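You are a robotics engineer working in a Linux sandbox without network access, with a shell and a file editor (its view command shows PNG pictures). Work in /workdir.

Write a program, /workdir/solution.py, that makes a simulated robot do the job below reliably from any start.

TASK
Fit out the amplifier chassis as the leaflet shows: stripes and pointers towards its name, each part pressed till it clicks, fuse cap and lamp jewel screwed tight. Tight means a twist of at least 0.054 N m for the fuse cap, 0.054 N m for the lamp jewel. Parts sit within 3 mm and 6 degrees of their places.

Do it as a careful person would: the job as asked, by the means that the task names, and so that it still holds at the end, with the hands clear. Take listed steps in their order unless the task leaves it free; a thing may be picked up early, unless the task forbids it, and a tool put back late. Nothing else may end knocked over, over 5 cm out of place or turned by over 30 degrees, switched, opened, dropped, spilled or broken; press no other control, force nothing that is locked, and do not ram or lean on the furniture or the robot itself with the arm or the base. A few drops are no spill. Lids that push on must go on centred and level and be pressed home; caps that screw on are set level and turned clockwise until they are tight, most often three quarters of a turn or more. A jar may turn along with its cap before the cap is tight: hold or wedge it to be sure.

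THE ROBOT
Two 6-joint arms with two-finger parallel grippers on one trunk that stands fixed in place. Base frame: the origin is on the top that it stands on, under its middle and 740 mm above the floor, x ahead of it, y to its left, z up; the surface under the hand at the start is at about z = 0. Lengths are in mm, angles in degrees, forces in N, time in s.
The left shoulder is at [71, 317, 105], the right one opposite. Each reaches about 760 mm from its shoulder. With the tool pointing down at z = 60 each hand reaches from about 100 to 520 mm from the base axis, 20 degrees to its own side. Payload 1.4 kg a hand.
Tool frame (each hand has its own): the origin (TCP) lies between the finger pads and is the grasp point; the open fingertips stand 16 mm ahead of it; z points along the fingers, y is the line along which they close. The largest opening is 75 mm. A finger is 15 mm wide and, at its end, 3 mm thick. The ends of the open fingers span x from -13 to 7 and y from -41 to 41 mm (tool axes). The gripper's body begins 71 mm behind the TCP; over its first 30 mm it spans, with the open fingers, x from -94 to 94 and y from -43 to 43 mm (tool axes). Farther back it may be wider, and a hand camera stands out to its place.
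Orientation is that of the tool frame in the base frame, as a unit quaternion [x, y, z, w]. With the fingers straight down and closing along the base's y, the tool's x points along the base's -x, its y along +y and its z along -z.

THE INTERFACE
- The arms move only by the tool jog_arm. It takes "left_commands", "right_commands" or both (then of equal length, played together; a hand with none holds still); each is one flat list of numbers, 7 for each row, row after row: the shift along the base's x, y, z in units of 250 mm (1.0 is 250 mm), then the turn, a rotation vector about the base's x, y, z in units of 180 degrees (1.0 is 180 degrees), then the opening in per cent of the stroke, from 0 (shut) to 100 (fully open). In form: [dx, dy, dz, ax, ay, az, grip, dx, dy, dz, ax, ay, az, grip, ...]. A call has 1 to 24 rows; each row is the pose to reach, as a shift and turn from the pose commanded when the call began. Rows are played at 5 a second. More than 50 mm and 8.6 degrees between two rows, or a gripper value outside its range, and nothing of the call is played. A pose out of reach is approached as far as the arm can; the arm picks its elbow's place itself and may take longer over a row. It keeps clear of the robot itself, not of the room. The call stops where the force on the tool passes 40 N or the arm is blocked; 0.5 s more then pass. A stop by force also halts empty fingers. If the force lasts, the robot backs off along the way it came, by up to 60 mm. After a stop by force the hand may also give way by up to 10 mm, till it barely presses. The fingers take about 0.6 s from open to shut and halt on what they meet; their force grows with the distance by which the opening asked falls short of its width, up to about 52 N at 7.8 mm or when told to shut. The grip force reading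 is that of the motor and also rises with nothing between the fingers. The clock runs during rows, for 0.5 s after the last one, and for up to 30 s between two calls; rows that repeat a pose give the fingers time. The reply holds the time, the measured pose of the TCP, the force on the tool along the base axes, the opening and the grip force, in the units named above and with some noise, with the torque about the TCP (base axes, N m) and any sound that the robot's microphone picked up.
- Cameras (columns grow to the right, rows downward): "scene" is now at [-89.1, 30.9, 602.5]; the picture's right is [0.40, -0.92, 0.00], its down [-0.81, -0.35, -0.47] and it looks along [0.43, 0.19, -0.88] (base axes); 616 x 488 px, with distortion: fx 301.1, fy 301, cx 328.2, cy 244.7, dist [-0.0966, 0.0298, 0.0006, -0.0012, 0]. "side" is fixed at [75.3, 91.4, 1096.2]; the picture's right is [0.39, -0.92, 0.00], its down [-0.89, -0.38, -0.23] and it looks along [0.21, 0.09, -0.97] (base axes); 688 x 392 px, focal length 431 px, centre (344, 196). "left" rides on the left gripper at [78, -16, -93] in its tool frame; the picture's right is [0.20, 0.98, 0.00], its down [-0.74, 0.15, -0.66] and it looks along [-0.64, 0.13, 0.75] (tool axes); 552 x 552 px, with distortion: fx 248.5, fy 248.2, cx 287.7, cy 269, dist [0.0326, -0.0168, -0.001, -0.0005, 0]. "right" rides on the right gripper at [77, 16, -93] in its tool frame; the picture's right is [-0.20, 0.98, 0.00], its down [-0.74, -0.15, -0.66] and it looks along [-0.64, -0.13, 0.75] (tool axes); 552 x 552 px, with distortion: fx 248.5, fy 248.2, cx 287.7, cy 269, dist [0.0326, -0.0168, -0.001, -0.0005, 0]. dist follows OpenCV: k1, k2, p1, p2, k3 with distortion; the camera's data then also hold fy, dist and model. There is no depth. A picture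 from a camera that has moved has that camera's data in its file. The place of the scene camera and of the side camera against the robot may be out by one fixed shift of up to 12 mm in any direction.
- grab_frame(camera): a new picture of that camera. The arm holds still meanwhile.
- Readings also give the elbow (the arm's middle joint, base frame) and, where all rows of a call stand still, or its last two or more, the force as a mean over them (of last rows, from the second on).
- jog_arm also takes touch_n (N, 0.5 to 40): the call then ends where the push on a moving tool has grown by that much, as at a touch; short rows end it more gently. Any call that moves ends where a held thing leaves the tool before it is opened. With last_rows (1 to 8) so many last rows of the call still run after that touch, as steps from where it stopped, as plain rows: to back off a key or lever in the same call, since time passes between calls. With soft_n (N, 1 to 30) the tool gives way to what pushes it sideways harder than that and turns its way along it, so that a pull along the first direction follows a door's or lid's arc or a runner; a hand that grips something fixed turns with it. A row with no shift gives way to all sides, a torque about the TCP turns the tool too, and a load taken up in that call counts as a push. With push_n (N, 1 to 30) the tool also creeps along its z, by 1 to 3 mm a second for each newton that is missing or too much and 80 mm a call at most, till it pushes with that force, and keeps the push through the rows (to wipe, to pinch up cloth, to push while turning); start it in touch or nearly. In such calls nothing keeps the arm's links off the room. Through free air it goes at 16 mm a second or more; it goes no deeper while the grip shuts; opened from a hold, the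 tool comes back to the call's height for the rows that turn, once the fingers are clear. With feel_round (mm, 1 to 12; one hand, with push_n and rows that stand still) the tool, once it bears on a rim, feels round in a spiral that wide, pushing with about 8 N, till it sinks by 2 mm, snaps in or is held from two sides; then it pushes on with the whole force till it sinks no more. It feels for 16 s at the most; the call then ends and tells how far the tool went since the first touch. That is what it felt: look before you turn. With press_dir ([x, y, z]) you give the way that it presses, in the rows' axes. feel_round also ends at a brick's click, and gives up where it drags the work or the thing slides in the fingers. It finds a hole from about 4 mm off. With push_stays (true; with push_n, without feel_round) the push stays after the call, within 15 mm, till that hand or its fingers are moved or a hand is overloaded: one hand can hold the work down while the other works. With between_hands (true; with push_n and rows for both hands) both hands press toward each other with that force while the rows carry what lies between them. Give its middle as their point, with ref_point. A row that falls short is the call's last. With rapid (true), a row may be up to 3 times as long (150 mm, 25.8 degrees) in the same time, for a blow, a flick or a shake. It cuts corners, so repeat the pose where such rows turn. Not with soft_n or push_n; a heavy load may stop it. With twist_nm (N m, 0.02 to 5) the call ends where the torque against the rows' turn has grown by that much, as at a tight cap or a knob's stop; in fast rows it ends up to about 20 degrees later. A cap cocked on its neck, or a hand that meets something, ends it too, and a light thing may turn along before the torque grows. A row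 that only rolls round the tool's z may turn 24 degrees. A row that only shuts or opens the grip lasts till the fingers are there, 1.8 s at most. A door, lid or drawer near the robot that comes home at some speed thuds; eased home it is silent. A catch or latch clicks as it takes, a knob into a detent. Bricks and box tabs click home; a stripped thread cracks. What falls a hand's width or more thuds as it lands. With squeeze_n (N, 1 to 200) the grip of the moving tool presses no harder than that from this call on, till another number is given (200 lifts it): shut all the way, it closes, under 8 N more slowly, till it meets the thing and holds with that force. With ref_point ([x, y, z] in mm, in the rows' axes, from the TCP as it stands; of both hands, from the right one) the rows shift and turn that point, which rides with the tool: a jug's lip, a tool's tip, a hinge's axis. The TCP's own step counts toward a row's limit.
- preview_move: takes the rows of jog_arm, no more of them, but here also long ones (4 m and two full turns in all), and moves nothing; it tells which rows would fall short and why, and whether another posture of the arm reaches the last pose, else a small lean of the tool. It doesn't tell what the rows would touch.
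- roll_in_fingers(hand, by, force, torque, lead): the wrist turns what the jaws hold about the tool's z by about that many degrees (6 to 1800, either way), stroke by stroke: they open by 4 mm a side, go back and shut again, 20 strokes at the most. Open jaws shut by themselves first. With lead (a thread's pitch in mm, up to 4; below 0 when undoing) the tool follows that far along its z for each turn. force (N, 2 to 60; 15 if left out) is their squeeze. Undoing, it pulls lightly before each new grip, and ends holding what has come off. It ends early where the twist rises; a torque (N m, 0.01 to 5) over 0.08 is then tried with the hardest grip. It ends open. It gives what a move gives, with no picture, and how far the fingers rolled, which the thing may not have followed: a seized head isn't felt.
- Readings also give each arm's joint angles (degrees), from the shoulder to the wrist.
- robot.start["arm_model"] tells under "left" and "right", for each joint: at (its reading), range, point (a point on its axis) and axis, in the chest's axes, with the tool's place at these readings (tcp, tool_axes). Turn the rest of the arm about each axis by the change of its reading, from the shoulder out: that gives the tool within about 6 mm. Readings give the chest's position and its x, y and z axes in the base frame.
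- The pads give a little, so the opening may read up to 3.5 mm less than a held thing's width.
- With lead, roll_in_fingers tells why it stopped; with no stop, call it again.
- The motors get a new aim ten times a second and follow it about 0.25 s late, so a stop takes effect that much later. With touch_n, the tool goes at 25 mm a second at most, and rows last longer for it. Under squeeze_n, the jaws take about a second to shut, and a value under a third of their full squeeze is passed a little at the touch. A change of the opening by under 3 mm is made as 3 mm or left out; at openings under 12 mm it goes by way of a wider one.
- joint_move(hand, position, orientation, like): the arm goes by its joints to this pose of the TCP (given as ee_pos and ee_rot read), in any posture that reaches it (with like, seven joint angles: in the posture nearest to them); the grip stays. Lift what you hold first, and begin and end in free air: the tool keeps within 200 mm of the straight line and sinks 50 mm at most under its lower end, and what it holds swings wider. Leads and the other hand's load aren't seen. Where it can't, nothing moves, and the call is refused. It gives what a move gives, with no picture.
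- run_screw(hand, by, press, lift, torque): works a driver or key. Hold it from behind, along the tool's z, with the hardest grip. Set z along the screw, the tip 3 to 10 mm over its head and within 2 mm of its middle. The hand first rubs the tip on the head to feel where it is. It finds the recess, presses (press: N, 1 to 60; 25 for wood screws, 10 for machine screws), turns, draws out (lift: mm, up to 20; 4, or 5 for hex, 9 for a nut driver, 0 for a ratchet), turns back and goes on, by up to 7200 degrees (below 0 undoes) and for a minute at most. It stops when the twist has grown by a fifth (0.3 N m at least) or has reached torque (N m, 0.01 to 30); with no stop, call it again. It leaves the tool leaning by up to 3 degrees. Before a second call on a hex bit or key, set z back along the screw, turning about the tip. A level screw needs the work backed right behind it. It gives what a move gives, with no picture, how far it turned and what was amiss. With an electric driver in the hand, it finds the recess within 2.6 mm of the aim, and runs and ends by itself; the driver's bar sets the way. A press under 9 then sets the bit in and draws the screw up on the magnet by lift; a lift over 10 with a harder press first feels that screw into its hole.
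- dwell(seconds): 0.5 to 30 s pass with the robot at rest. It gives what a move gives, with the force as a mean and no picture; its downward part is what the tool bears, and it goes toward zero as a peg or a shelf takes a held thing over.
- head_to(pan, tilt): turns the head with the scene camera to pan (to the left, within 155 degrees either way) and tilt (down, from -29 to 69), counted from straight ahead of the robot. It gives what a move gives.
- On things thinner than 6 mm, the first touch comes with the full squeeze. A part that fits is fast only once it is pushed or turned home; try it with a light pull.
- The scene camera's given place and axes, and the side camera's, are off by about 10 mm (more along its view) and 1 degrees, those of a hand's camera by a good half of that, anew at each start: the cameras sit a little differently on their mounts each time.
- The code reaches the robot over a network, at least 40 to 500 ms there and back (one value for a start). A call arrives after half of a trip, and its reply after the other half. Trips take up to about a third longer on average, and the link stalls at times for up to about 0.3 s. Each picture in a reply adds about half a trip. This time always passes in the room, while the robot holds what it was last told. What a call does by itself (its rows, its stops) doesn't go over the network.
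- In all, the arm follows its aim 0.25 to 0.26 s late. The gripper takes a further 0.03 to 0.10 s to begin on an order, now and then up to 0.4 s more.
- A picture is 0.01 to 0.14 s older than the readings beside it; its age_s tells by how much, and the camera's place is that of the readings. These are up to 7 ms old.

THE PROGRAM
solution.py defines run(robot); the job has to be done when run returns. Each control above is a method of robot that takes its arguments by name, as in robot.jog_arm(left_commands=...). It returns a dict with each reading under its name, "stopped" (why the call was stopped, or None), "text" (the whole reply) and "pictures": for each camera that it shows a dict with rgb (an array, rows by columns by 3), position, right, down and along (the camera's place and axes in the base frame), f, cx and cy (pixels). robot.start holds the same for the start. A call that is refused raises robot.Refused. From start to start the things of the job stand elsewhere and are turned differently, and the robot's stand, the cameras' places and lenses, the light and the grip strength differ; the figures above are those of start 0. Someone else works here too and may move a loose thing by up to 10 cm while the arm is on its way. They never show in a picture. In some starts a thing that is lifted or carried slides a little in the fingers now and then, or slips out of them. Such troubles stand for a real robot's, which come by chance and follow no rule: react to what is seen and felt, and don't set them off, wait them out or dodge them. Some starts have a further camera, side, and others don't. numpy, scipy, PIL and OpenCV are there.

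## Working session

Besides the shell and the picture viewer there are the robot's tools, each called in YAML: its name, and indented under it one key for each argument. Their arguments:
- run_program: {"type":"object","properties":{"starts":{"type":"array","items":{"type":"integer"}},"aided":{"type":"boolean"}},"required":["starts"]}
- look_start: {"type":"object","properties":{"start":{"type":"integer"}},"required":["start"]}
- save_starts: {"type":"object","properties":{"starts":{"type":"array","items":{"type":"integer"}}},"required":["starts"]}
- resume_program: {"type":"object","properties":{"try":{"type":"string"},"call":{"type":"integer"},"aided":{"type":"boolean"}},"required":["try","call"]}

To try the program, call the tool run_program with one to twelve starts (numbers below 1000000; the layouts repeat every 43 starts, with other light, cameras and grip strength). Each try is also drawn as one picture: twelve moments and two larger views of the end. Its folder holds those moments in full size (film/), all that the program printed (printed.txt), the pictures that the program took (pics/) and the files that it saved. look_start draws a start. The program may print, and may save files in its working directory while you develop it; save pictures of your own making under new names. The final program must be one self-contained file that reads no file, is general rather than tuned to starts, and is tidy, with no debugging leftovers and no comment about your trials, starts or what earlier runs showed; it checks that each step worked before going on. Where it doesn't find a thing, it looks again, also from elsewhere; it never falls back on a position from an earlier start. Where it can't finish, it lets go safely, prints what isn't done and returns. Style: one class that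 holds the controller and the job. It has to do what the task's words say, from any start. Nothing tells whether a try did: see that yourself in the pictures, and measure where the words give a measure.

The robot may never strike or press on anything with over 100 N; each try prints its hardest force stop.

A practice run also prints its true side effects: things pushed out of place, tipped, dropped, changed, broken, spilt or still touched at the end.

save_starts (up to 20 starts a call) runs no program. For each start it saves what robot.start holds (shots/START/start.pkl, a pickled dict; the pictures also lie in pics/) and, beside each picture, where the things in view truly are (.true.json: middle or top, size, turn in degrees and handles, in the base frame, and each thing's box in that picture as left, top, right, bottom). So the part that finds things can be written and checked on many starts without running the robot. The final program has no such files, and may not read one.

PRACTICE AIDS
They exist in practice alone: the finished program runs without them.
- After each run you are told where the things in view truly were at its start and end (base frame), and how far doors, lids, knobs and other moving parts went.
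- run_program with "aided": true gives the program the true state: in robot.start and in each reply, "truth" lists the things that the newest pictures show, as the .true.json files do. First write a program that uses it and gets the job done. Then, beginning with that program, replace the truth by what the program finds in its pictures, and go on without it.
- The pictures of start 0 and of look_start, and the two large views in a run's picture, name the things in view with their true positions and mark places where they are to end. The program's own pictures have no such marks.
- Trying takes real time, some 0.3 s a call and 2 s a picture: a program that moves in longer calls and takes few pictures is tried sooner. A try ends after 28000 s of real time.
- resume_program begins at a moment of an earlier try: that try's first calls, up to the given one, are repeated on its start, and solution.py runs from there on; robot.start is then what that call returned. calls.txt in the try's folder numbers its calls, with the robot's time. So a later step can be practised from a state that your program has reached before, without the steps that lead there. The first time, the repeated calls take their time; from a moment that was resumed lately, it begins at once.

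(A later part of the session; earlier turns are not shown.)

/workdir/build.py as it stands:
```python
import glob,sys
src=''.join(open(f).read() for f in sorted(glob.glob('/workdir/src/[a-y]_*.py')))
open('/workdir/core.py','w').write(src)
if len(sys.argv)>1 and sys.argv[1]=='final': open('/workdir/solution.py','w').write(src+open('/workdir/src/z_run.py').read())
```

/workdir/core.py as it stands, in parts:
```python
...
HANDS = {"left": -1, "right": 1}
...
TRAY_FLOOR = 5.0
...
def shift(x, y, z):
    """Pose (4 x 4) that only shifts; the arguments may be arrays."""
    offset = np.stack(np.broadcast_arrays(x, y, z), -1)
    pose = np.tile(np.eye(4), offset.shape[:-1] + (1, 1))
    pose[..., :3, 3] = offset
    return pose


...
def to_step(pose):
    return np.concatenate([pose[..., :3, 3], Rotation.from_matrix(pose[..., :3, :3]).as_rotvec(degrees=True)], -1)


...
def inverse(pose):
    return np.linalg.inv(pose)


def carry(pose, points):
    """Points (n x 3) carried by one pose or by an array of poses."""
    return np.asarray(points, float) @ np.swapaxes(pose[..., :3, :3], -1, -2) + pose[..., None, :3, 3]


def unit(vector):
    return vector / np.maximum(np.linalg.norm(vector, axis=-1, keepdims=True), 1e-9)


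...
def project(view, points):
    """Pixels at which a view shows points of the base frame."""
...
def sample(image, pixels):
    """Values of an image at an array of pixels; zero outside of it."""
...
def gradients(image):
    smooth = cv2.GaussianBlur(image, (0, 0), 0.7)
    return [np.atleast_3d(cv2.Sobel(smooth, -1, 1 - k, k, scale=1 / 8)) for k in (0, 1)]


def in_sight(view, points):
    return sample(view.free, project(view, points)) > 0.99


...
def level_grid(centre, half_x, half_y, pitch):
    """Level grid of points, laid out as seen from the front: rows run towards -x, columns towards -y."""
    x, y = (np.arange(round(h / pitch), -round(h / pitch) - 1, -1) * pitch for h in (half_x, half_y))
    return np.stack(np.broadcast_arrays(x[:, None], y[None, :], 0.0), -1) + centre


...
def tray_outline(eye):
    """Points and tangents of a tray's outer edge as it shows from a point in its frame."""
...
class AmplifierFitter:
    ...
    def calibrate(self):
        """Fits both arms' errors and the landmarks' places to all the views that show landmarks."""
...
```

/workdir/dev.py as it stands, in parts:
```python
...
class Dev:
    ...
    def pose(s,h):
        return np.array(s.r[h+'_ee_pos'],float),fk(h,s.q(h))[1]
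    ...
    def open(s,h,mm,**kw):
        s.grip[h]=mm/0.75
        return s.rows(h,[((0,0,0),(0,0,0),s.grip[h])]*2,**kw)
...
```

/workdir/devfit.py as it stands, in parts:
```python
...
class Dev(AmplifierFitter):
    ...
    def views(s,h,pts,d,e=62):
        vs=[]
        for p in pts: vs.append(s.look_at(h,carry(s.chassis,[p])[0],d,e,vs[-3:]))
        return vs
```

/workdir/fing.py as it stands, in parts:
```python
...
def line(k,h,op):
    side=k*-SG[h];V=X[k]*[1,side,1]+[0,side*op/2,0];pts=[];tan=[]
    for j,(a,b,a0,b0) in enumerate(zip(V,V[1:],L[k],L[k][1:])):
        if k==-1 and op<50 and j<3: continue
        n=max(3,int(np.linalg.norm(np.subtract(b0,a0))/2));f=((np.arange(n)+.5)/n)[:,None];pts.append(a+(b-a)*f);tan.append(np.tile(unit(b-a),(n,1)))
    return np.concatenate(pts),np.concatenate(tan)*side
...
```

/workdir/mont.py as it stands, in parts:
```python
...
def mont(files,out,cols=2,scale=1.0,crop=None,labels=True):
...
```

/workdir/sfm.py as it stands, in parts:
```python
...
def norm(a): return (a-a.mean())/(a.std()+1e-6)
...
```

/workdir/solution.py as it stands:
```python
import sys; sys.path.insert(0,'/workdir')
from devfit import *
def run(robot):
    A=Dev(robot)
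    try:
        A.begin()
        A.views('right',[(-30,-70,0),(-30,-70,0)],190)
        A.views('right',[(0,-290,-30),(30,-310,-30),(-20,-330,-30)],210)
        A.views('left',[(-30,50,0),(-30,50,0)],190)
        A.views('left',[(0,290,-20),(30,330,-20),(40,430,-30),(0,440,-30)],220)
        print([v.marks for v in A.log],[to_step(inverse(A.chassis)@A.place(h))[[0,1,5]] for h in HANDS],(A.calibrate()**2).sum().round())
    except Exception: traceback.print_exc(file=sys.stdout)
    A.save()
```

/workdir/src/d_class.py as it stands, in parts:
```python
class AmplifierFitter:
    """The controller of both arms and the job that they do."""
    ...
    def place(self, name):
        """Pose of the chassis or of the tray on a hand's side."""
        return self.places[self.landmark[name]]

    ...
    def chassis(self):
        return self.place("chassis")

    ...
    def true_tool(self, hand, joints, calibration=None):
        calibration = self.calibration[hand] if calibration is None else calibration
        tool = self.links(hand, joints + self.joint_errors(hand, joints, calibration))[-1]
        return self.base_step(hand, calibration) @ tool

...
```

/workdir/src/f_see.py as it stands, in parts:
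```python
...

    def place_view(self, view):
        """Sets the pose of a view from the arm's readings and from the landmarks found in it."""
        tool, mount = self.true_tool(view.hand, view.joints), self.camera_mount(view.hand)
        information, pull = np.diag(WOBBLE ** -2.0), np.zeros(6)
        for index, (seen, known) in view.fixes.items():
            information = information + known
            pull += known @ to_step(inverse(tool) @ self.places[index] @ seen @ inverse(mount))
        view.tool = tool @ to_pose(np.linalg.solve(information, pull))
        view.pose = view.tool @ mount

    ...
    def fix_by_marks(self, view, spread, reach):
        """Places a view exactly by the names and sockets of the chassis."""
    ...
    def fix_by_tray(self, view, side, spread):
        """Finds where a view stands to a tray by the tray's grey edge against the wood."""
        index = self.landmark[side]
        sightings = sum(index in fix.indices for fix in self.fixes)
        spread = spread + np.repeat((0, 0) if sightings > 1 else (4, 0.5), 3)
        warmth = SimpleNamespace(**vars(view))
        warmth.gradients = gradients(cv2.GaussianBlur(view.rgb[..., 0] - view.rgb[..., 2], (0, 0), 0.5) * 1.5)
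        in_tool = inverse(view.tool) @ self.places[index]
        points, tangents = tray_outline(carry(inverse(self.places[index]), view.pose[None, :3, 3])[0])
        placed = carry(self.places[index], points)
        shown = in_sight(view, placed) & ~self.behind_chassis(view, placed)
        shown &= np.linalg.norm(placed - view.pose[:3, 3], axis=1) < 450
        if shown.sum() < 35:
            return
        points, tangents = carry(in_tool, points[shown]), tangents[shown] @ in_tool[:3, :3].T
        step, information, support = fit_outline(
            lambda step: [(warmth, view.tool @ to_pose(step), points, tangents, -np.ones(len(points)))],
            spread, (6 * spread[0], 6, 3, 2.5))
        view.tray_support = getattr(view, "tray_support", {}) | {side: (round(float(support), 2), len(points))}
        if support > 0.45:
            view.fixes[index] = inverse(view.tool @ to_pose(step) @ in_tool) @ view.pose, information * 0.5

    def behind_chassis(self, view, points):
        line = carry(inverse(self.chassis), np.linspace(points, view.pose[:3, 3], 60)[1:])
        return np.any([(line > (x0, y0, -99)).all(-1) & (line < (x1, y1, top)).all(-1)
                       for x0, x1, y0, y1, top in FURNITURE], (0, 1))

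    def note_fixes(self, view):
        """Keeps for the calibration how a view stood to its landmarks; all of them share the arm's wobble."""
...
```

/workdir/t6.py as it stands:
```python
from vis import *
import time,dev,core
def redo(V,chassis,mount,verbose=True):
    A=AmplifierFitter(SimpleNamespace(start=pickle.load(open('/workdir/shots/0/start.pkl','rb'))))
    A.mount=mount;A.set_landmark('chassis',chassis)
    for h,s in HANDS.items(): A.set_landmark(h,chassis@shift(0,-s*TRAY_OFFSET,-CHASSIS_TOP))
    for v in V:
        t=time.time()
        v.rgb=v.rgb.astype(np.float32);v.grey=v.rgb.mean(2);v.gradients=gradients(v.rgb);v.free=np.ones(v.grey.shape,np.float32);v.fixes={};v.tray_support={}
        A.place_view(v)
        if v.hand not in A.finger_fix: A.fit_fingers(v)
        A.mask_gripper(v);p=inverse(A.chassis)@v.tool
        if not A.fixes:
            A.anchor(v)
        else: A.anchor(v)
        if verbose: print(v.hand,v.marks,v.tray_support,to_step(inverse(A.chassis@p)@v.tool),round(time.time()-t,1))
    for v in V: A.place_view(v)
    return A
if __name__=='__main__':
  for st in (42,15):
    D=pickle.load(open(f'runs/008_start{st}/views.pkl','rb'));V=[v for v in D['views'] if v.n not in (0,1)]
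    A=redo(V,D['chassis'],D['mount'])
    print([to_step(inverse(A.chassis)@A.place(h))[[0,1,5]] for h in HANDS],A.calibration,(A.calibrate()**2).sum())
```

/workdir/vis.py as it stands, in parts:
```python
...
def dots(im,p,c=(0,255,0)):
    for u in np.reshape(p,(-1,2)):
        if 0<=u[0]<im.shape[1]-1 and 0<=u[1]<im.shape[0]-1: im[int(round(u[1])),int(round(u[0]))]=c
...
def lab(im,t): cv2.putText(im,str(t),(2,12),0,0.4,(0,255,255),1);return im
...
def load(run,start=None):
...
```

run_program:
  starts: [10,11,16,20,28,32,34]
  aided: true

```text
start 10: the program ran to its end; ended at 92 s after 44 calls; force stops 0; side effects: none; picture: runs/009_start10/film.png
truly, at the start (base frame, mm): filter capacitor middle [340.0, 690.0, 44.0], turned -87.0 degrees; filter capacitor middle [340.0, 530.0, 44.0], turned -80.0 degrees; rectifier valve middle [400.0, 728.0, 25.0], turned -87.0 degrees; power valve middle [421.0, 669.0, 33.0], turned 132.0 degrees; power valve middle [417.0, 530.0, 51.0], turned -95.0 degrees; preamp valve middle [263.0, 690.0, 38.0], turned -81.0 degrees; preamp valve middle [263.0, 610.0, 38.0], turned -102.0 degrees; preamp valve middle [263.0, 530.0, 38.0], turned -82.0 degrees; valve shield middle [417.0, 70.0, 37.0], turned -83.0 degrees; valve shield middle [417.0, -10.0, 37.0], turned -91.0 degrees; valve shield middle [417.0, -90.0, 37.0], turned -95.0 degrees; control knob middle [340.0, 70.0, 15.0], turned -95.0 degrees; control knob middle [340.0, -10.0, 15.0], turned -96.0 degrees; control knob middle [340.0, -90.0, 15.0], turned -91.0 degrees; fuse cap middle [263.0, -10.0, 18.0], turned -90.0 degrees; lamp jewel middle [263.0, -90.0, 15.0], turned -90.0 degrees
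truly, at the end (base frame, mm): filter capacitor middle [340.0, 690.0, 44.0], turned -87.0 degrees; filter capacitor middle [340.0, 530.0, 44.0], turned -80.0 degrees; rectifier valve middle [400.0, 728.0, 25.0], turned -87.0 degrees; power valve middle [421.0, 669.0, 33.0], turned 132.0 degrees; power valve middle [417.0, 530.0, 51.0], turned -95.0 degrees; preamp valve middle [263.0, 690.0, 38.0], turned -81.0 degrees; preamp valve middle [263.0, 610.0, 38.0], turned -102.0 degrees; preamp valve middle [263.0, 530.0, 38.0], turned -82.0 degrees; valve shield middle [417.0, 70.0, 37.0], turned -83.0 degrees; valve shield middle [417.0, -10.0, 37.0], turned -91.0 degrees; valve shield middle [417.0, -90.0, 37.0], turned -95.0 degrees; control knob middle [340.0, 70.0, 15.0], turned -95.0 degrees; control knob middle [340.0, -10.0, 15.0], turned -96.0 degrees; control knob middle [340.0, -90.0, 15.0], turned -91.0 degrees; fuse cap middle [263.0, -10.0, 18.0], turned -90.0 degrees; lamp jewel middle [263.0, -90.0, 15.0], turned -90.0 degrees
[0, 0, 13, 13, 9, 0, 11, 13, 14, 0, 0, 0, 0] [array([ -0.99, 312.66,   0.22]), array([  -0.09, -310.1 ,    0.01])] 46.0

start 11: the program ran to its end; ended at 104 s after 42 calls; force stops 0; side effects: none; picture: runs/009_start11/film.png
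truly, at the start (base frame, mm): filter capacitor middle [338.0, 678.0, 21.0], turned 90.0 degrees; filter capacitor middle [340.0, 480.0, 44.0], turned -80.0 degrees; rectifier valve middle [448.0, 573.0, 24.0], turned -159.0 degrees; power valve middle [416.0, 559.0, 51.0], turned -96.0 degrees; power valve middle [417.0, 480.0, 51.0], turned -95.0 degrees; preamp valve middle [263.0, 640.0, 38.0], turned -81.0 degrees; preamp valve middle [263.0, 560.0, 38.0], turned -102.0 degrees; preamp valve middle [263.0, 480.0, 38.0], turned -82.0 degrees; valve shield middle [417.0, 20.0, 37.0], turned -83.0 degrees; valve shield middle [417.0, -60.0, 37.0], turned -91.0 degrees; valve shield middle [417.0, -140.0, 37.0], turned -95.0 degrees; control knob middle [340.0, 20.0, 15.0], turned -95.0 degrees; control knob middle [340.0, -60.0, 15.0], turned -96.0 degrees; control knob middle [340.0, -140.0, 15.0], turned -91.0 degrees; fuse cap middle [263.0, -60.0, 18.0], turned -90.0 degrees; lamp jewel middle [263.0, -140.0, 15.0], turned -90.0 degrees
truly, at the end (base frame, mm): filter capacitor middle [338.0, 678.0, 21.0], turned 90.0 degrees; filter capacitor middle [340.0, 480.0, 44.0], turned -80.0 degrees; rectifier valve middle [448.0, 573.0, 24.0], turned -159.0 degrees; power valve middle [416.0, 559.0, 51.0], turned -96.0 degrees; power valve middle [417.0, 480.0, 51.0], turned -95.0 degrees; preamp valve middle [263.0, 640.0, 38.0], turned -81.0 degrees; preamp valve middle [263.0, 560.0, 38.0], turned -102.0 degrees; preamp valve middle [263.0, 480.0, 38.0], turned -82.0 degrees; valve shield middle [417.0, 20.0, 37.0], turned -83.0 degrees; valve shield middle [417.0, -60.0, 37.0], turned -91.0 degrees; valve shield middle [417.0, -140.0, 37.0], turned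 -95.0 degrees; control knob middle [340.0, 20.0, 15.0], turned -95.0 degrees; control knob middle [340.0, -60.0, 15.0], turned -96.0 degrees; control knob middle [340.0, -140.0, 15.0], turned -91.0 degrees; fuse cap middle [263.0, -60.0, 18.0], turned -90.0 degrees; lamp jewel middle [263.0, -140.0, 15.0], turned -90.0 degrees
[0, 0, 9, 14, 6, 0, 0, 15, 15, 10, 0, 0, 0] [array([ -0.35, 310.51,   0.03]), array([  -0.25, -310.34,   -0.05])] 41.0

start 16: the program ran to its end; ended at 101 s after 42 calls; force stops 0; side effects: none; picture: runs/009_start16/film.png
truly, at the start (base frame, mm): filter capacitor middle [290.0, 590.0, 44.0], turned -87.0 degrees; filter capacitor middle [290.0, 430.0, 44.0], turned -80.0 degrees; rectifier valve middle [386.0, 620.0, 24.0], turned 118.0 degrees; power valve middle [292.0, 686.0, 16.0], turned 95.0 degrees; power valve middle [367.0, 430.0, 51.0], turned -95.0 degrees; preamp valve middle [213.0, 590.0, 38.0], turned -81.0 degrees; preamp valve middle [213.0, 510.0, 38.0], turned -102.0 degrees; preamp valve middle [213.0, 430.0, 38.0], turned -82.0 degrees; valve shield middle [367.0, -30.0, 37.0], turned -83.0 degrees; valve shield middle [367.0, -110.0, 37.0], turned -91.0 degrees; valve shield middle [367.0, -190.0, 37.0], turned -95.0 degrees; control knob middle [290.0, -30.0, 15.0], turned -95.0 degrees; control knob middle [290.0, -110.0, 15.0], turned -96.0 degrees; control knob middle [290.0, -190.0, 15.0], turned -91.0 degrees; fuse cap middle [213.0, -110.0, 18.0], turned -90.0 degrees; lamp jewel middle [213.0, -190.0, 15.0], turned -90.0 degrees
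truly, at the end (base frame, mm): filter capacitor middle [290.0, 590.0, 44.0], turned -87.0 degrees; filter capacitor middle [290.0, 430.0, 44.0], turned -80.0 degrees; rectifier valve middle [386.0, 620.0, 24.0], turned 118.0 degrees; power valve middle [292.0, 686.0, 16.0], turned 95.0 degrees; power valve middle [367.0, 430.0, 51.0], turned -95.0 degrees; preamp valve middle [213.0, 590.0, 38.0], turned -81.0 degrees; preamp valve middle [213.0, 510.0, 38.0], turned -102.0 degrees; preamp valve middle [213.0, 430.0, 38.0], turned -82.0 degrees; valve shield middle [367.0, -30.0, 37.0], turned -83.0 degrees; valve shield middle [367.0, -110.0, 37.0], turned -91.0 degrees; valve shield middle [367.0, -190.0, 37.0], turned -95.0 degrees; control knob middle [290.0, -30.0, 15.0], turned -95.0 degrees; control knob middle [290.0, -110.0, 15.0], turned -96.0 degrees; control knob middle [290.0, -190.0, 15.0], turned -91.0 degrees; fuse cap middle [213.0, -110.0, 18.0], turned -90.0 degrees; lamp jewel middle [213.0, -190.0, 15.0], turned -90.0 degrees
[0, 0, 19, 14, 10, 0, 0, 13, 14, 4, 0, 3, 0] [array([ -0.06, 308.83,   0.21]), array([  -0.12, -310.21,   -0.17])] 45.0

start 20: the program ran to its end; ended at 82 s after 41 calls; force stops 0; side effects: none; picture: runs/009_start20/film.png
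truly, at the start (base frame, mm): filter capacitor middle [351.0, 429.0, 42.0], turned -19.0 degrees; filter capacitor middle [340.0, 230.0, 44.0], turned -80.0 degrees; rectifier valve middle [429.0, 430.0, 25.0], turned -43.0 degrees; power valve middle [422.0, 355.0, 21.0], turned -83.0 degrees; power valve middle [417.0, 230.0, 51.0], turned -95.0 degrees; preamp valve middle [263.0, 390.0, 38.0], turned -81.0 degrees; preamp valve middle [263.0, 310.0, 38.0], turned -102.0 degrees; preamp valve middle [263.0, 230.0, 38.0], turned -82.0 degrees; valve shield middle [417.0, -230.0, 37.0], turned -83.0 degrees; valve shield middle [417.0, -310.0, 37.0], turned -91.0 degrees; valve shield middle [417.0, -390.0, 37.0], turned -95.0 degrees; control knob middle [340.0, -230.0, 15.0], turned -95.0 degrees; control knob middle [340.0, -310.0, 15.0], turned -96.0 degrees; control knob middle [340.0, -390.0, 15.0], turned -91.0 degrees; fuse cap middle [263.0, -310.0, 18.0], turned -90.0 degrees; lamp jewel middle [263.0, -390.0, 15.0], turned -90.0 degrees
truly, at the end (base frame, mm): filter capacitor middle [351.0, 429.0, 42.0], turned -19.0 degrees; filter capacitor middle [340.0, 230.0, 44.0], turned -80.0 degrees; rectifier valve middle [429.0, 430.0, 25.0], turned -43.0 degrees; power valve middle [422.0, 355.0, 21.0], turned -83.0 degrees; power valve middle [417.0, 230.0, 51.0], turned -95.0 degrees; preamp valve middle [263.0, 390.0, 38.0], turned -81.0 degrees; preamp valve middle [263.0, 310.0, 38.0], turned -102.0 degrees; preamp valve middle [263.0, 230.0, 38.0], turned -82.0 degrees; valve shield middle [417.0, -230.0, 37.0], turned -83.0 degrees; valve shield middle [417.0, -310.0, 37.0], turned -91.0 degrees; valve shield middle [417.0, -390.0, 37.0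], turned -95.0 degrees; control knob middle [340.0, -230.0, 15.0], turned -95.0 degrees; control knob middle [340.0, -310.0, 15.0], turned -96.0 degrees; control knob middle [340.0, -390.0, 15.0], turned -91.0 degrees; fuse cap middle [263.0, -310.0, 18.0], turned -90.0 degrees; lamp jewel middle [263.0, -390.0, 15.0], turned -90.0 degrees
[0, 0, 10, 15, 0, 0, 0, 11, 14, 8, 0, 0, 0] [array([ -0.06, 310.01,   0.05]), array([  -0.08, -310.5 ,   -0.11])] 35.0

start 28: the program ran to its end; ended at 76 s after 40 calls; force stops 0; side effects: none; picture: runs/009_start28/film.png
truly, at the start (base frame, mm): filter capacitor middle [334.0, 537.0, 44.0], turned -87.0 degrees; filter capacitor middle [335.0, 377.0, 44.0], turned -80.0 degrees; rectifier valve middle [345.0, 580.0, 26.0], turned -74.0 degrees; power valve middle [427.0, 492.0, 21.0], turned -105.0 degrees; power valve middle [412.0, 378.0, 51.0], turned -94.0 degrees; preamp valve middle [257.0, 537.0, 38.0], turned -81.0 degrees; preamp valve middle [258.0, 457.0, 38.0], turned -102.0 degrees; preamp valve middle [258.0, 377.0, 38.0], turned -82.0 degrees; valve shield middle [417.0, -80.0, 37.0], turned -83.0 degrees; valve shield middle [417.0, -160.0, 37.0], turned -91.0 degrees; valve shield middle [417.0, -240.0, 37.0], turned -95.0 degrees; control knob middle [340.0, -80.0, 15.0], turned -95.0 degrees; control knob middle [340.0, -160.0, 15.0], turned -96.0 degrees; control knob middle [340.0, -240.0, 15.0], turned -91.0 degrees; fuse cap middle [263.0, -160.0, 18.0], turned -90.0 degrees; lamp jewel middle [263.0, -240.0, 15.0], turned -90.0 degrees
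truly, at the end (base frame, mm): filter capacitor middle [334.0, 537.0, 44.0], turned -87.0 degrees; filter capacitor middle [335.0, 377.0, 44.0], turned -80.0 degrees; rectifier valve middle [345.0, 580.0, 26.0], turned -74.0 degrees; power valve middle [427.0, 492.0, 21.0], turned -105.0 degrees; power valve middle [412.0, 378.0, 51.0], turned -94.0 degrees; preamp valve middle [257.0, 537.0, 38.0], turned -81.0 degrees; preamp valve middle [258.0, 457.0, 38.0], turned -102.0 degrees; preamp valve middle [258.0, 377.0, 38.0], turned -82.0 degrees; valve shield middle [417.0, -80.0, 37.0], turned -83.0 degrees; valve shield middle [417.0, -160.0, 37.0], turned -91.0 degrees; valve shield middle [417.0, -240.0, 37.0], turned -95.0 degrees; control knob middle [340.0, -80.0, 15.0], turned -95.0 degrees; control knob middle [340.0, -160.0, 15.0], turned -96.0 degrees; control knob middle [340.0, -240.0, 15.0], turned -91.0 degrees; fuse cap middle [263.0, -160.0, 18.0], turned -90.0 degrees; lamp jewel middle [263.0, -240.0, 15.0], turned -90.0 degrees
[0, 0, 11, 16, 0, 4, 0, 14, 17, 0, 0, 0, 0] [array([ -3.05, 308.  ,   0.75]), array([  -0.38, -310.08,   -0.18])] 282.0

start 32: the program ran to its end; ended at 81 s after 40 calls; force stops 0; side effects: none; picture: runs/009_start32/film.png
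truly, at the start (base frame, mm): filter capacitor middle [347.0, 533.0, 17.0], turned -86.0 degrees; filter capacitor middle [340.0, 230.0, 44.0], turned -80.0 degrees; rectifier valve middle [444.0, 349.0, 25.0], turned -80.0 degrees; power valve middle [417.0, 310.0, 51.0], turned -97.0 degrees; power valve middle [417.0, 230.0, 51.0], turned -95.0 degrees; preamp valve middle [263.0, 390.0, 38.0], turned -81.0 degrees; preamp valve middle [263.0, 310.0, 38.0], turned -102.0 degrees; preamp valve middle [263.0, 230.0, 38.0], turned -82.0 degrees; valve shield middle [417.0, -230.0, 37.0], turned -83.0 degrees; valve shield middle [417.0, -310.0, 37.0], turned -91.0 degrees; valve shield middle [417.0, -390.0, 37.0], turned -95.0 degrees; control knob middle [340.0, -230.0, 15.0], turned -95.0 degrees; control knob middle [340.0, -310.0, 15.0], turned -96.0 degrees; control knob middle [340.0, -390.0, 15.0], turned -91.0 degrees; fuse cap middle [263.0, -310.0, 18.0], turned -90.0 degrees; lamp jewel middle [263.0, -390.0, 15.0], turned -90.0 degrees
truly, at the end (base frame, mm): filter capacitor middle [347.0, 533.0, 17.0], turned -86.0 degrees; filter capacitor middle [340.0, 230.0, 44.0], turned -80.0 degrees; rectifier valve middle [444.0, 349.0, 25.0], turned -80.0 degrees; power valve middle [417.0, 310.0, 51.0], turned -97.0 degrees; power valve middle [417.0, 230.0, 51.0], turned -95.0 degrees; preamp valve middle [263.0, 390.0, 38.0], turned -81.0 degrees; preamp valve middle [263.0, 310.0, 38.0], turned -102.0 degrees; preamp valve middle [263.0, 230.0, 38.0], turned -82.0 degrees; valve shield middle [417.0, -230.0, 37.0], turned -83.0 degrees; valve shield middle [417.0, -310.0, 37.0], turned -91.0 degrees; valve shield middle [417.0, -390.0, 37.0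], turned -95.0 degrees; control knob middle [340.0, -230.0, 15.0], turned -95.0 degrees; control knob middle [340.0, -310.0, 15.0], turned -96.0 degrees; control knob middle [340.0, -390.0, 15.0], turned -91.0 degrees; fuse cap middle [263.0, -310.0, 18.0], turned -90.0 degrees; lamp jewel middle [263.0, -390.0, 15.0], turned -90.0 degrees
[0, 0, 9, 10, 0, 3, 0, 17, 18, 0, 0, 0, 0] [array([  0.29, 310.74,   0.34]), array([  -0.05, -310.43,   -0.03])] 36.0

start 34: the program ran to its end; ended at 88 s after 42 calls; force stops 0; side effects: none; picture: runs/009_start34/film.png
truly, at the start (base frame, mm): filter capacitor middle [374.0, 676.0, 21.0], turned -87.0 degrees; filter capacitor middle [340.0, 480.0, 44.0], turned -80.0 degrees; rectifier valve middle [449.0, 669.0, 25.0], turned -20.0 degrees; power valve middle [417.0, 560.0, 51.0], turned -97.0 degrees; power valve middle [417.0, 480.0, 51.0], turned -95.0 degrees; preamp valve middle [263.0, 640.0, 38.0], turned -81.0 degrees; preamp valve middle [263.0, 560.0, 38.0], turned -102.0 degrees; preamp valve middle [263.0, 480.0, 38.0], turned -82.0 degrees; valve shield middle [417.0, 20.0, 37.0], turned -83.0 degrees; valve shield middle [417.0, -60.0, 37.0], turned -91.0 degrees; valve shield middle [417.0, -140.0, 37.0], turned -95.0 degrees; control knob middle [340.0, 20.0, 15.0], turned -95.0 degrees; control knob middle [340.0, -60.0, 15.0], turned -96.0 degrees; control knob middle [340.0, -140.0, 15.0], turned -91.0 degrees; fuse cap middle [263.0, -60.0, 18.0], turned -90.0 degrees; lamp jewel middle [263.0, -140.0, 15.0], turned -90.0 degrees
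truly, at the end (base frame, mm): filter capacitor middle [374.0, 676.0, 21.0], turned -87.0 degrees; filter capacitor middle [340.0, 480.0, 44.0], turned -80.0 degrees; rectifier valve middle [449.0, 669.0, 25.0], turned -20.0 degrees; power valve middle [417.0, 560.0, 51.0], turned -97.0 degrees; power valve middle [417.0, 480.0, 51.0], turned -95.0 degrees; preamp valve middle [263.0, 640.0, 38.0], turned -81.0 degrees; preamp valve middle [263.0, 560.0, 38.0], turned -102.0 degrees; preamp valve middle [263.0, 480.0, 38.0], turned -82.0 degrees; valve shield middle [417.0, 20.0, 37.0], turned -83.0 degrees; valve shield middle [417.0, -60.0, 37.0], turned -91.0 degrees; valve shield middle [417.0, -140.0, 37.0], turned -95.0 degrees; control knob middle [340.0, 20.0, 15.0], turned -95.0 degrees; control knob middle [340.0, -60.0, 15.0], turned -96.0 degrees; control knob middle [340.0, -140.0, 15.0], turned -91.0 degrees; fuse cap middle [263.0, -60.0, 18.0], turned -90.0 degrees; lamp jewel middle [263.0, -140.0, 15.0], turned -90.0 degrees
[0, 0, 11, 13, 0, 0, 0, 14, 17, 7, 0, 0, 0] [array([ -0.03, 309.48,   0.03]), array([   0.4 , -310.68,   -0.32])] 87.0
```

```bash
cd /workdir; python3 - <<'E'
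from vis import *
ims=[]
for st in (28,10):
    A,V=load(9,st)
    for v in V[9:13]:
        im=v.rgb.astype(np.uint8)[...,::-1].copy();T=A.place('left');p,t=tray_outline(carry(inverse(T),[v.pose[:3,3]])[0]);dots(im,project(v,carry(T,p)))
        ims.append(lab(im[::-1,::-1][200:].copy(),f'{st} {v.n} {v.tray_support}'))
    r=A.calibrate();print((r[:]**2).round()[(r**2)>4],np.flatnonzero(r**2>4),A.calibration)
    for v in V[2:]: print(v.n,v.marks,getattr(v,'tray_support',0),to_step(inverse(A.true_tool(v.hand,v.joints))@v.tool))
mont.mont(ims,'v/a.png',3)
E
```

```text
[ 20.  59. 149.   4.   8.] [ 84  85  88 107 129] {'left': array([  0.88,  -0.05,  -0.3 ,  -3.74,   1.56,  -1.5 ,   2.32,   0.61,  -5.14,  -0.2 ,  -0.47,  -0.62,   1.02,   0.82,   4.73,   3.47, -10.17,  -2.98,   7.33,   0.04,
        -1.08]), 'right': array([-1.93,  0.18, -0.83,  5.66, -0.56, -0.18, -4.21, -2.22,  6.08,  0.11, -0.44,  0.28,  1.15,  0.98,  6.05,  3.95,  9.9 ,  3.11, -0.32, -0.16, -1.12])}
2 11 {'right': (0.77, 77)} [ 1.16  0.33 -0.2   0.   -0.01 -0.06]
3 16 0 [ 0.67  0.39  0.13 -0.16 -0.03 -0.02]
4 0 {'right': (0.92, 80)} [-0.56 -0.42 -0.15  0.1  -0.07 -0.12]
5 4 {'right': (0.77, 101)} [ 0.03  0.2   0.09 -0.    0.07 -0.06]
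6 0 {'right': (0.83, 89)} [ 0.29  0.21 -0.22 -0.1   0.02  0.04]
7 14 {'left': (0.09, 43)} [ 0.36 -0.14 -0.24 -0.01 -0.36  0.  ]
8 17 0 [ 0.37 -0.76 -0.16  0.24  0.01  0.02]
9 0 {'left': (0.59, 107)} [ 4.63 -1.08 -0.01  0.32  1.96 -0.09]
10 0 {'left': (0.76, 113)} [ 0.51  0.5   0.03 -0.39  0.1  -0.19]
11 0 {'left': (0.44, 81)} [ 0.4  -0.26 -0.41 -0.01  0.02 -0.03]
12 0 {'left': (0.58, 91)} [ 0.63  0.16 -0.27 -0.12  0.08 -0.01]
[4.] [241] {'left': array([-1.8 ,  0.32,  1.  ,  2.86, -0.08,  0.5 ,  0.63,  3.14, -0.96, -0.  ,  0.13, -0.37,  1.09,  0.8 ,  5.15,  3.7 ,  6.3 , -0.31,  8.3 , -0.28, -0.99]), 'right': array([ 0.23, -0.2 , -0.02, -2.71, -3.04, -0.68,  0.68,  0.86, -3.74,  0.03, -1.04,  0.37,  1.04,  0.95,  5.4 ,  4.21, -6.28,  0.28,  5.09, -0.26, -1.03])}
2 13 {'right': (0.83, 45)} [-0.32  0.02  0.1   0.02 -0.11  0.09]
3 13 0 [ 0.36  0.84 -0.24  0.09  0.13  0.13]
4 9 {'right': (0.96, 73)} [-0.83  0.35 -0.05 -0.1  -0.07 -0.18]
5 0 {'right': (0.78, 94)} [ 0.41  0.69 -0.06 -0.27  0.15 -0.04]
6 11 {'right': (0.77, 111)} [-0.44 -0.3  -0.15  0.09  0.07 -0.11]
7 13 0 [ 0.17 -0.73  0.04 -0.05 -0.11  0.05]
8 14 0 [ 0.39 -0.42  0.02 -0.02 -0.02  0.01]
9 0 {'left': (0.69, 96)} [-0.37  0.07 -0.2   0.02 -0.13 -0.01]
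10 0 {'left': (0.69, 110)} [ 0.18 -0.06  0.04  0.    0.06  0.01]
11 0 {'left': (0.65, 85)} [ 0.25  0.2  -0.05  0.05  0.04  0.04]
12 0 {'left': (0.54, 82)} [-0.03 -0.28 -0.03  0.1   0.06  0.04]
```

View /workdir/v/a.png

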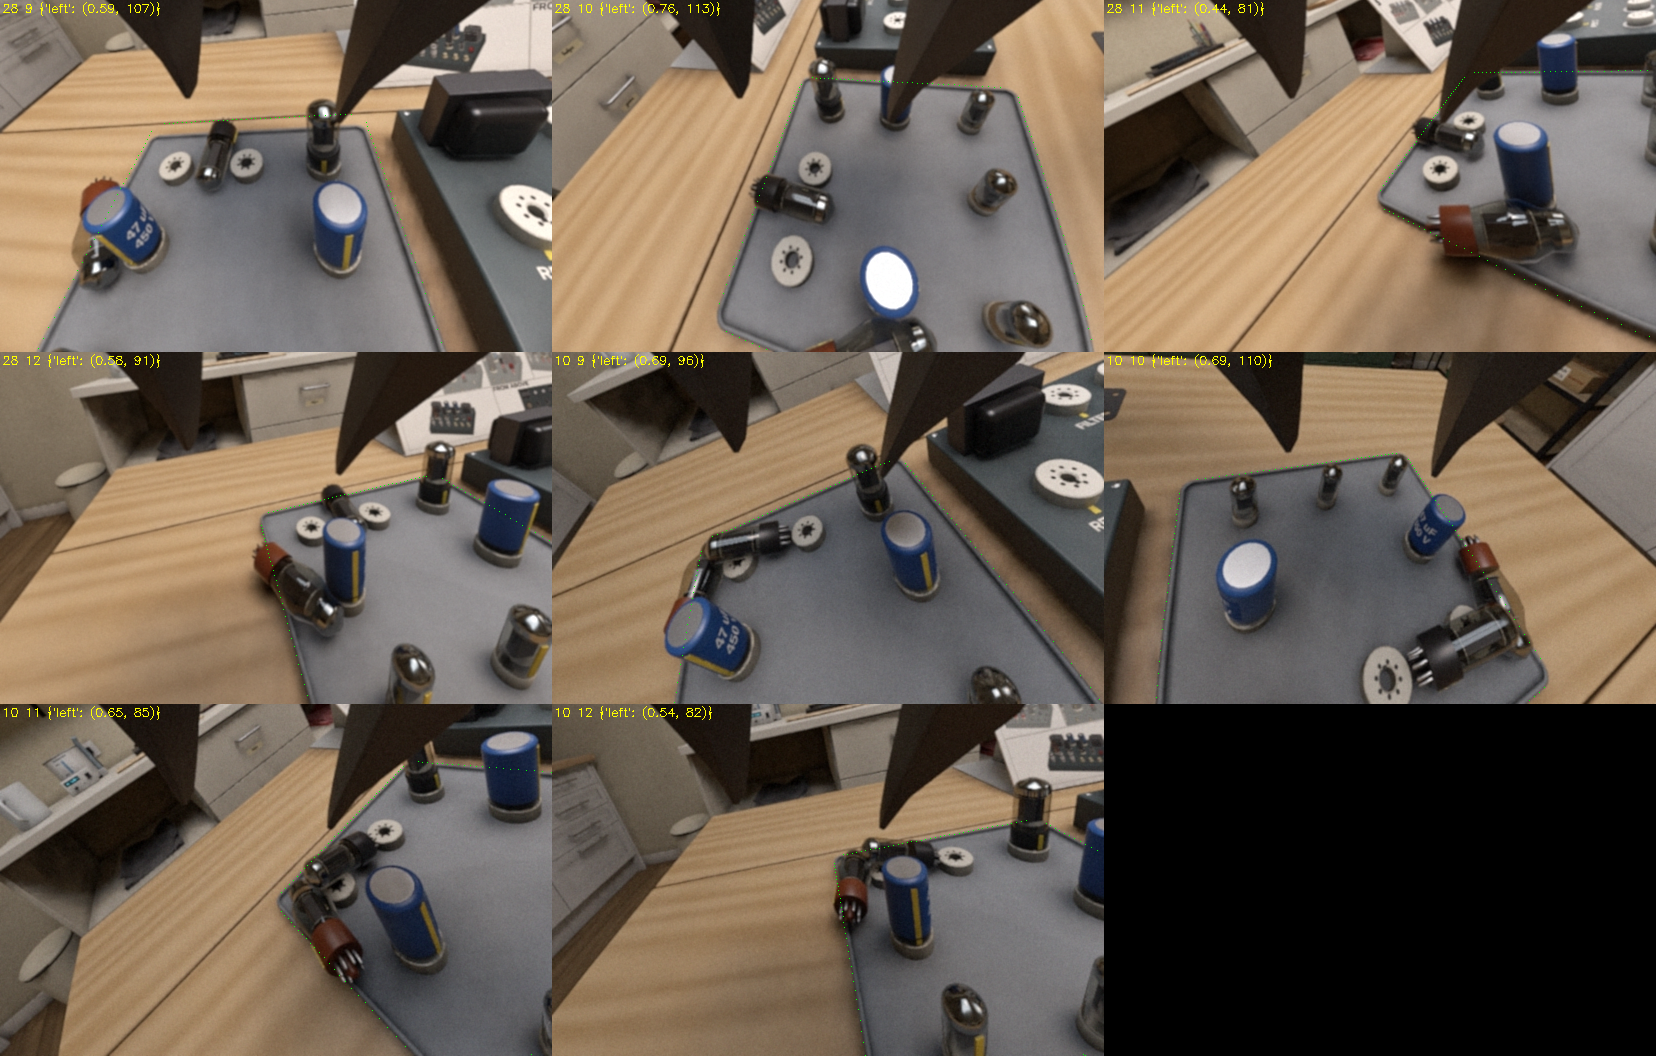

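```bash
cd /workdir; python3 - <<'E'
s=open('/workdir/src/f_see.py').read()
old=s[s.index("        warmth = SimpleNamespace(**vars(view))"):s.index("        in_tool = inverse(view.tool)")]
s=s.replace(old,"")
s=s.replace('''        points, tangents = carry(in_tool, points[shown])''','''        floor = carry(self.places[index], level_grid((0, 0, TRAY_FLOOR), 110, 110, 10).reshape(-1, 3))
        floor = floor[in_sight(view, floor) & ~self.behind_chassis(view, floor)]
        if len(floor) < 50:
            return
        view.tray_colour = np.median(sample(view.rgb, project(view, floor)), 0)
        red, _, blue = cv2.split(cv2.GaussianBlur(view.rgb / view.tray_colour, (0, 0), 0.6))
        greyest = cv2.erode(np.log((red + 0.1) / (blue + 0.1)), np.ones((9, 9)))[..., None]
        warmth = SimpleNamespace(**vars(view))
        warmth.gradients = [slope * (greyest < 0.17) for slope in gradients(160 * (red - blue))]
        points, tangents = carry(in_tool, points[shown])''')
s=s.replace("view.tray_colour = np.median(sample(view.rgb, project(view, floor)), 0)","view.tray_colour = np.median(sample(view.rgb, project(view, floor)), 0) + 1")
s=s.replace('''    def place_view(self, view):''','''    def anchor_again(self, views):
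        """Goes over earlier views once more, now that the calibration tells closely where their landmarks are."""
        spread = np.repeat((2, 0.4), 3)
        self.fixes = [fix for fix in self.fixes if not any(fix.joints is view.joints for view in views)]
        for view in views:
            view.fixes = {}
            self.place_view(view)
            self.fix_by_marks(view, spread, 4.0)
            self.fix_by_marks(view, spread, 2.0)
            for side in HANDS:
                self.fix_by_tray(view, side, spread)
            if view.fixes:
                self.note_fixes(view)
        self.calibrate()
        for view in views:
            self.place_view(view)

    def place_view(self, view):''')
open('/workdir/src/f_see.py','w').write(s)
E
python3 build.py; cat > mkdata.py <<'E'
from t6 import *
import json,glob
DATA={}
for run,sts in ((9,(10,11,16,20,28,32,34)),(8,(42,15))):
  for st in sts:
    D=pickle.load(open(f'runs/{run:03d}_start{st}/views.pkl','rb'));V=D['views'][2:]
    ch,mo=(D['chassis'],D['mount']) if run==8 else (D['state']['places'][0],D['state']['mount'])
    A=redo(V,ch,mo,False);c1=(A.calibrate()**2).sum();A.anchor_again(V)
    th=list({(t['name'],tuple(t['centre'])):t for v in V for t in v.truth}.values())
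    k=[t for t in th if t['name']=='control knob'];x0=k[0]['centre'][0];yc=max(t['centre'][1] for t in k)+230
    print(st,round(c1),round((A.calibrate()**2).sum()),[to_step(inverse(A.chassis)@A.place(h))[[0,1,5]] for h in HANDS],len(th))
    for v in V: v.rgb=v.rgb.astype(np.uint8);v.grey=v.gradients=None;v.free=v.free.astype(np.uint8)
    DATA[st]=dict(views=V,state={k:getattr(A,k) for k in ('places','landmark','calibration','fixes','finger_fix','mount')},truth=th,W=A.chassis@shift(-x0,-yc,-50))
pickle.dump(DATA,open('data.pkl','wb'))
E
python3 mkdata.py
cat >> vis.py <<'E'
_D={}
def data(st):
    if not _D: _D.update(pickle.load(open('/workdir/data.pkl','rb')))
    D=_D[st];A=AmplifierFitter(SimpleNamespace(start=pickle.load(open('/workdir/shots/0/start.pkl','rb'))));vars(A).update(D['state']);V=[]
    for w in D['views']:
        v=SimpleNamespace(**vars(w));v.rgb=v.rgb.astype(np.float32);v.grey=v.rgb.mean(2);v.free=v.free.astype(np.float32);v.gradients=gradients(v.rgb);V.append(v)
    return A,V,D['truth'],D['W']
STARTS=(10,11,16,20,28,32,34,42,15)
E
cat > prof.py <<'E'
from vis import *
acc={}
res=.25;rs=np.arange(0.5,22,res)
for st in STARTS:
    A,V,T,W=data(st)
    if st in(28,10,16): T=[t for t in T if t['centre'][1]<max(u['centre'][1] for u in T if u['name']=='control knob')+100]
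    for t in T+[dict(name='fuse',centre=None,tilt=0)]:
        if t['tilt'] or (st==20 and t['centre'] and t['centre'][1]==429): continue
        if t['centre'] is None: F=A.place('right')@shift(-77,80,5);H=32
        else: F=W@shift(*t['centre'][:2],t['foot_top_z'][0]);H=t['size'][2]
        zs=np.arange(H+4,-8,-res)
        for v in V:
            e=carry(inverse(F),[v.pose[:3,3]])[0]
            if np.linalg.norm(e)>290 or not in_sight(v,carry(F,[(0,0,0),(0,0,H)])).all(): continue
            a0=np.arctan2(e[1],e[0]);out=[]
            for angs in (np.radians([-88,88]),np.radians(np.arange(-60,61,20)),np.radians(np.arange(120,241,30))):
                a=a0+angs;P=np.stack(np.broadcast_arrays(rs[None,:,None]*np.cos(a),rs[None,:,None]*np.sin(a),zs[:,None,None]),-1)
                px=project(v,carry(F,P.reshape(-1,3))).reshape(*P.shape[:3],2);tg=np.stack([-np.sin(a),np.cos(a),0*a],-1)
                n=unit(project(v,carry(F,(P+.1*tg).reshape(-1,3))).reshape(px.shape)-px)[...,::-1]*[1,-1]
                g=np.linalg.norm(sample(v.gradients[0],px)*n[...,:1]+sample(v.gradients[1],px)*n[...,1:],axis=-1)
                out.append(np.sqrt(g).mean(-1))
            acc.setdefault(t['name'],[]).append(out)
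pickle.dump({k:np.mean(a,0) for k,a in acc.items()},open('prof.pkl','wb'));print({k:len(a) for k,a in acc.items()})
E
python3 prof.py; python3 - <<'E'
from vis import *
P=pickle.load(open('prof.pkl','rb'));ims=[];ims2=[]
for k,a in P.items():
    H=a.shape[1]*.25-12;row=[]
    for b in a:
        b=(b-b.min())/(b.max()-b.min());z=1.5 if H>50 else 2
        im=cv2.resize(cv2.applyColorMap((b*255).astype(np.uint8),cv2.COLORMAP_INFERNO),None,fx=z,fy=z)
        for zz in range(0,int(H)+1,5):
            y=int((H+4-zz)*4*z);cv2.line(im,(0,y),(4,y),(0,255,0))
            if zz%10==0:cv2.putText(im,str(zz),(5,y+4),0,.35,(0,255,0))
        for r in range(5,22,5): x=int((r-.5)*4*z);cv2.line(im,(x,0),(x,6),(0,255,0))
        row.append(im)
    (ims if H>50 else ims2).append(lab(np.hstack(row),'      '+k))
mont.mont(ims,'v/a.png',3);mont.mont(ims2,'v/b.png',2)
E
```

```text
10 46 45 [array([ -0.4 , 312.04,   0.22]), array([  -0.11, -310.02,    0.01])] 17
11 40 40 [array([ -0.21, 310.41,   0.04]), array([  -0.27, -310.22,   -0.09])] 17
16 45 48 [array([  0.06, 309.67,   0.1 ]), array([  -0.17, -310.18,   -0.18])] 17
20 34 34 [array([ -0.05, 309.96,   0.05]), array([  -0.12, -310.2 ,   -0.09])] 17
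28 41 48 [array([ -7.03, 308.64,   0.63]), array([  -0.1 , -310.08,   -0.  ])] 17
32 37 43 [array([ -0.01, 310.03,   0.12]), array([   0.03, -310.24,    0.03])] 16
34 37 42 [array([ -0.31, 310.  ,   0.09]), array([  -0.37, -310.23,   -0.14])] 17
42 124 230 [array([  0.02, 309.89,   0.11]), array([   0.6 , -310.31,   -0.15])] 17
15 55 63 [array([ -0.34, 314.58,   0.06]), array([  -0.  , -310.14,    0.01])] 17
{'glass fuse': 22, 'valve shield': 49, 'control knob': 80, 'fuse cap': 20, 'lamp jewel': 10, 'fuse': 22, 'filter capacitor': 14, 'power valve': 15, 'preamp valve': 30}
```

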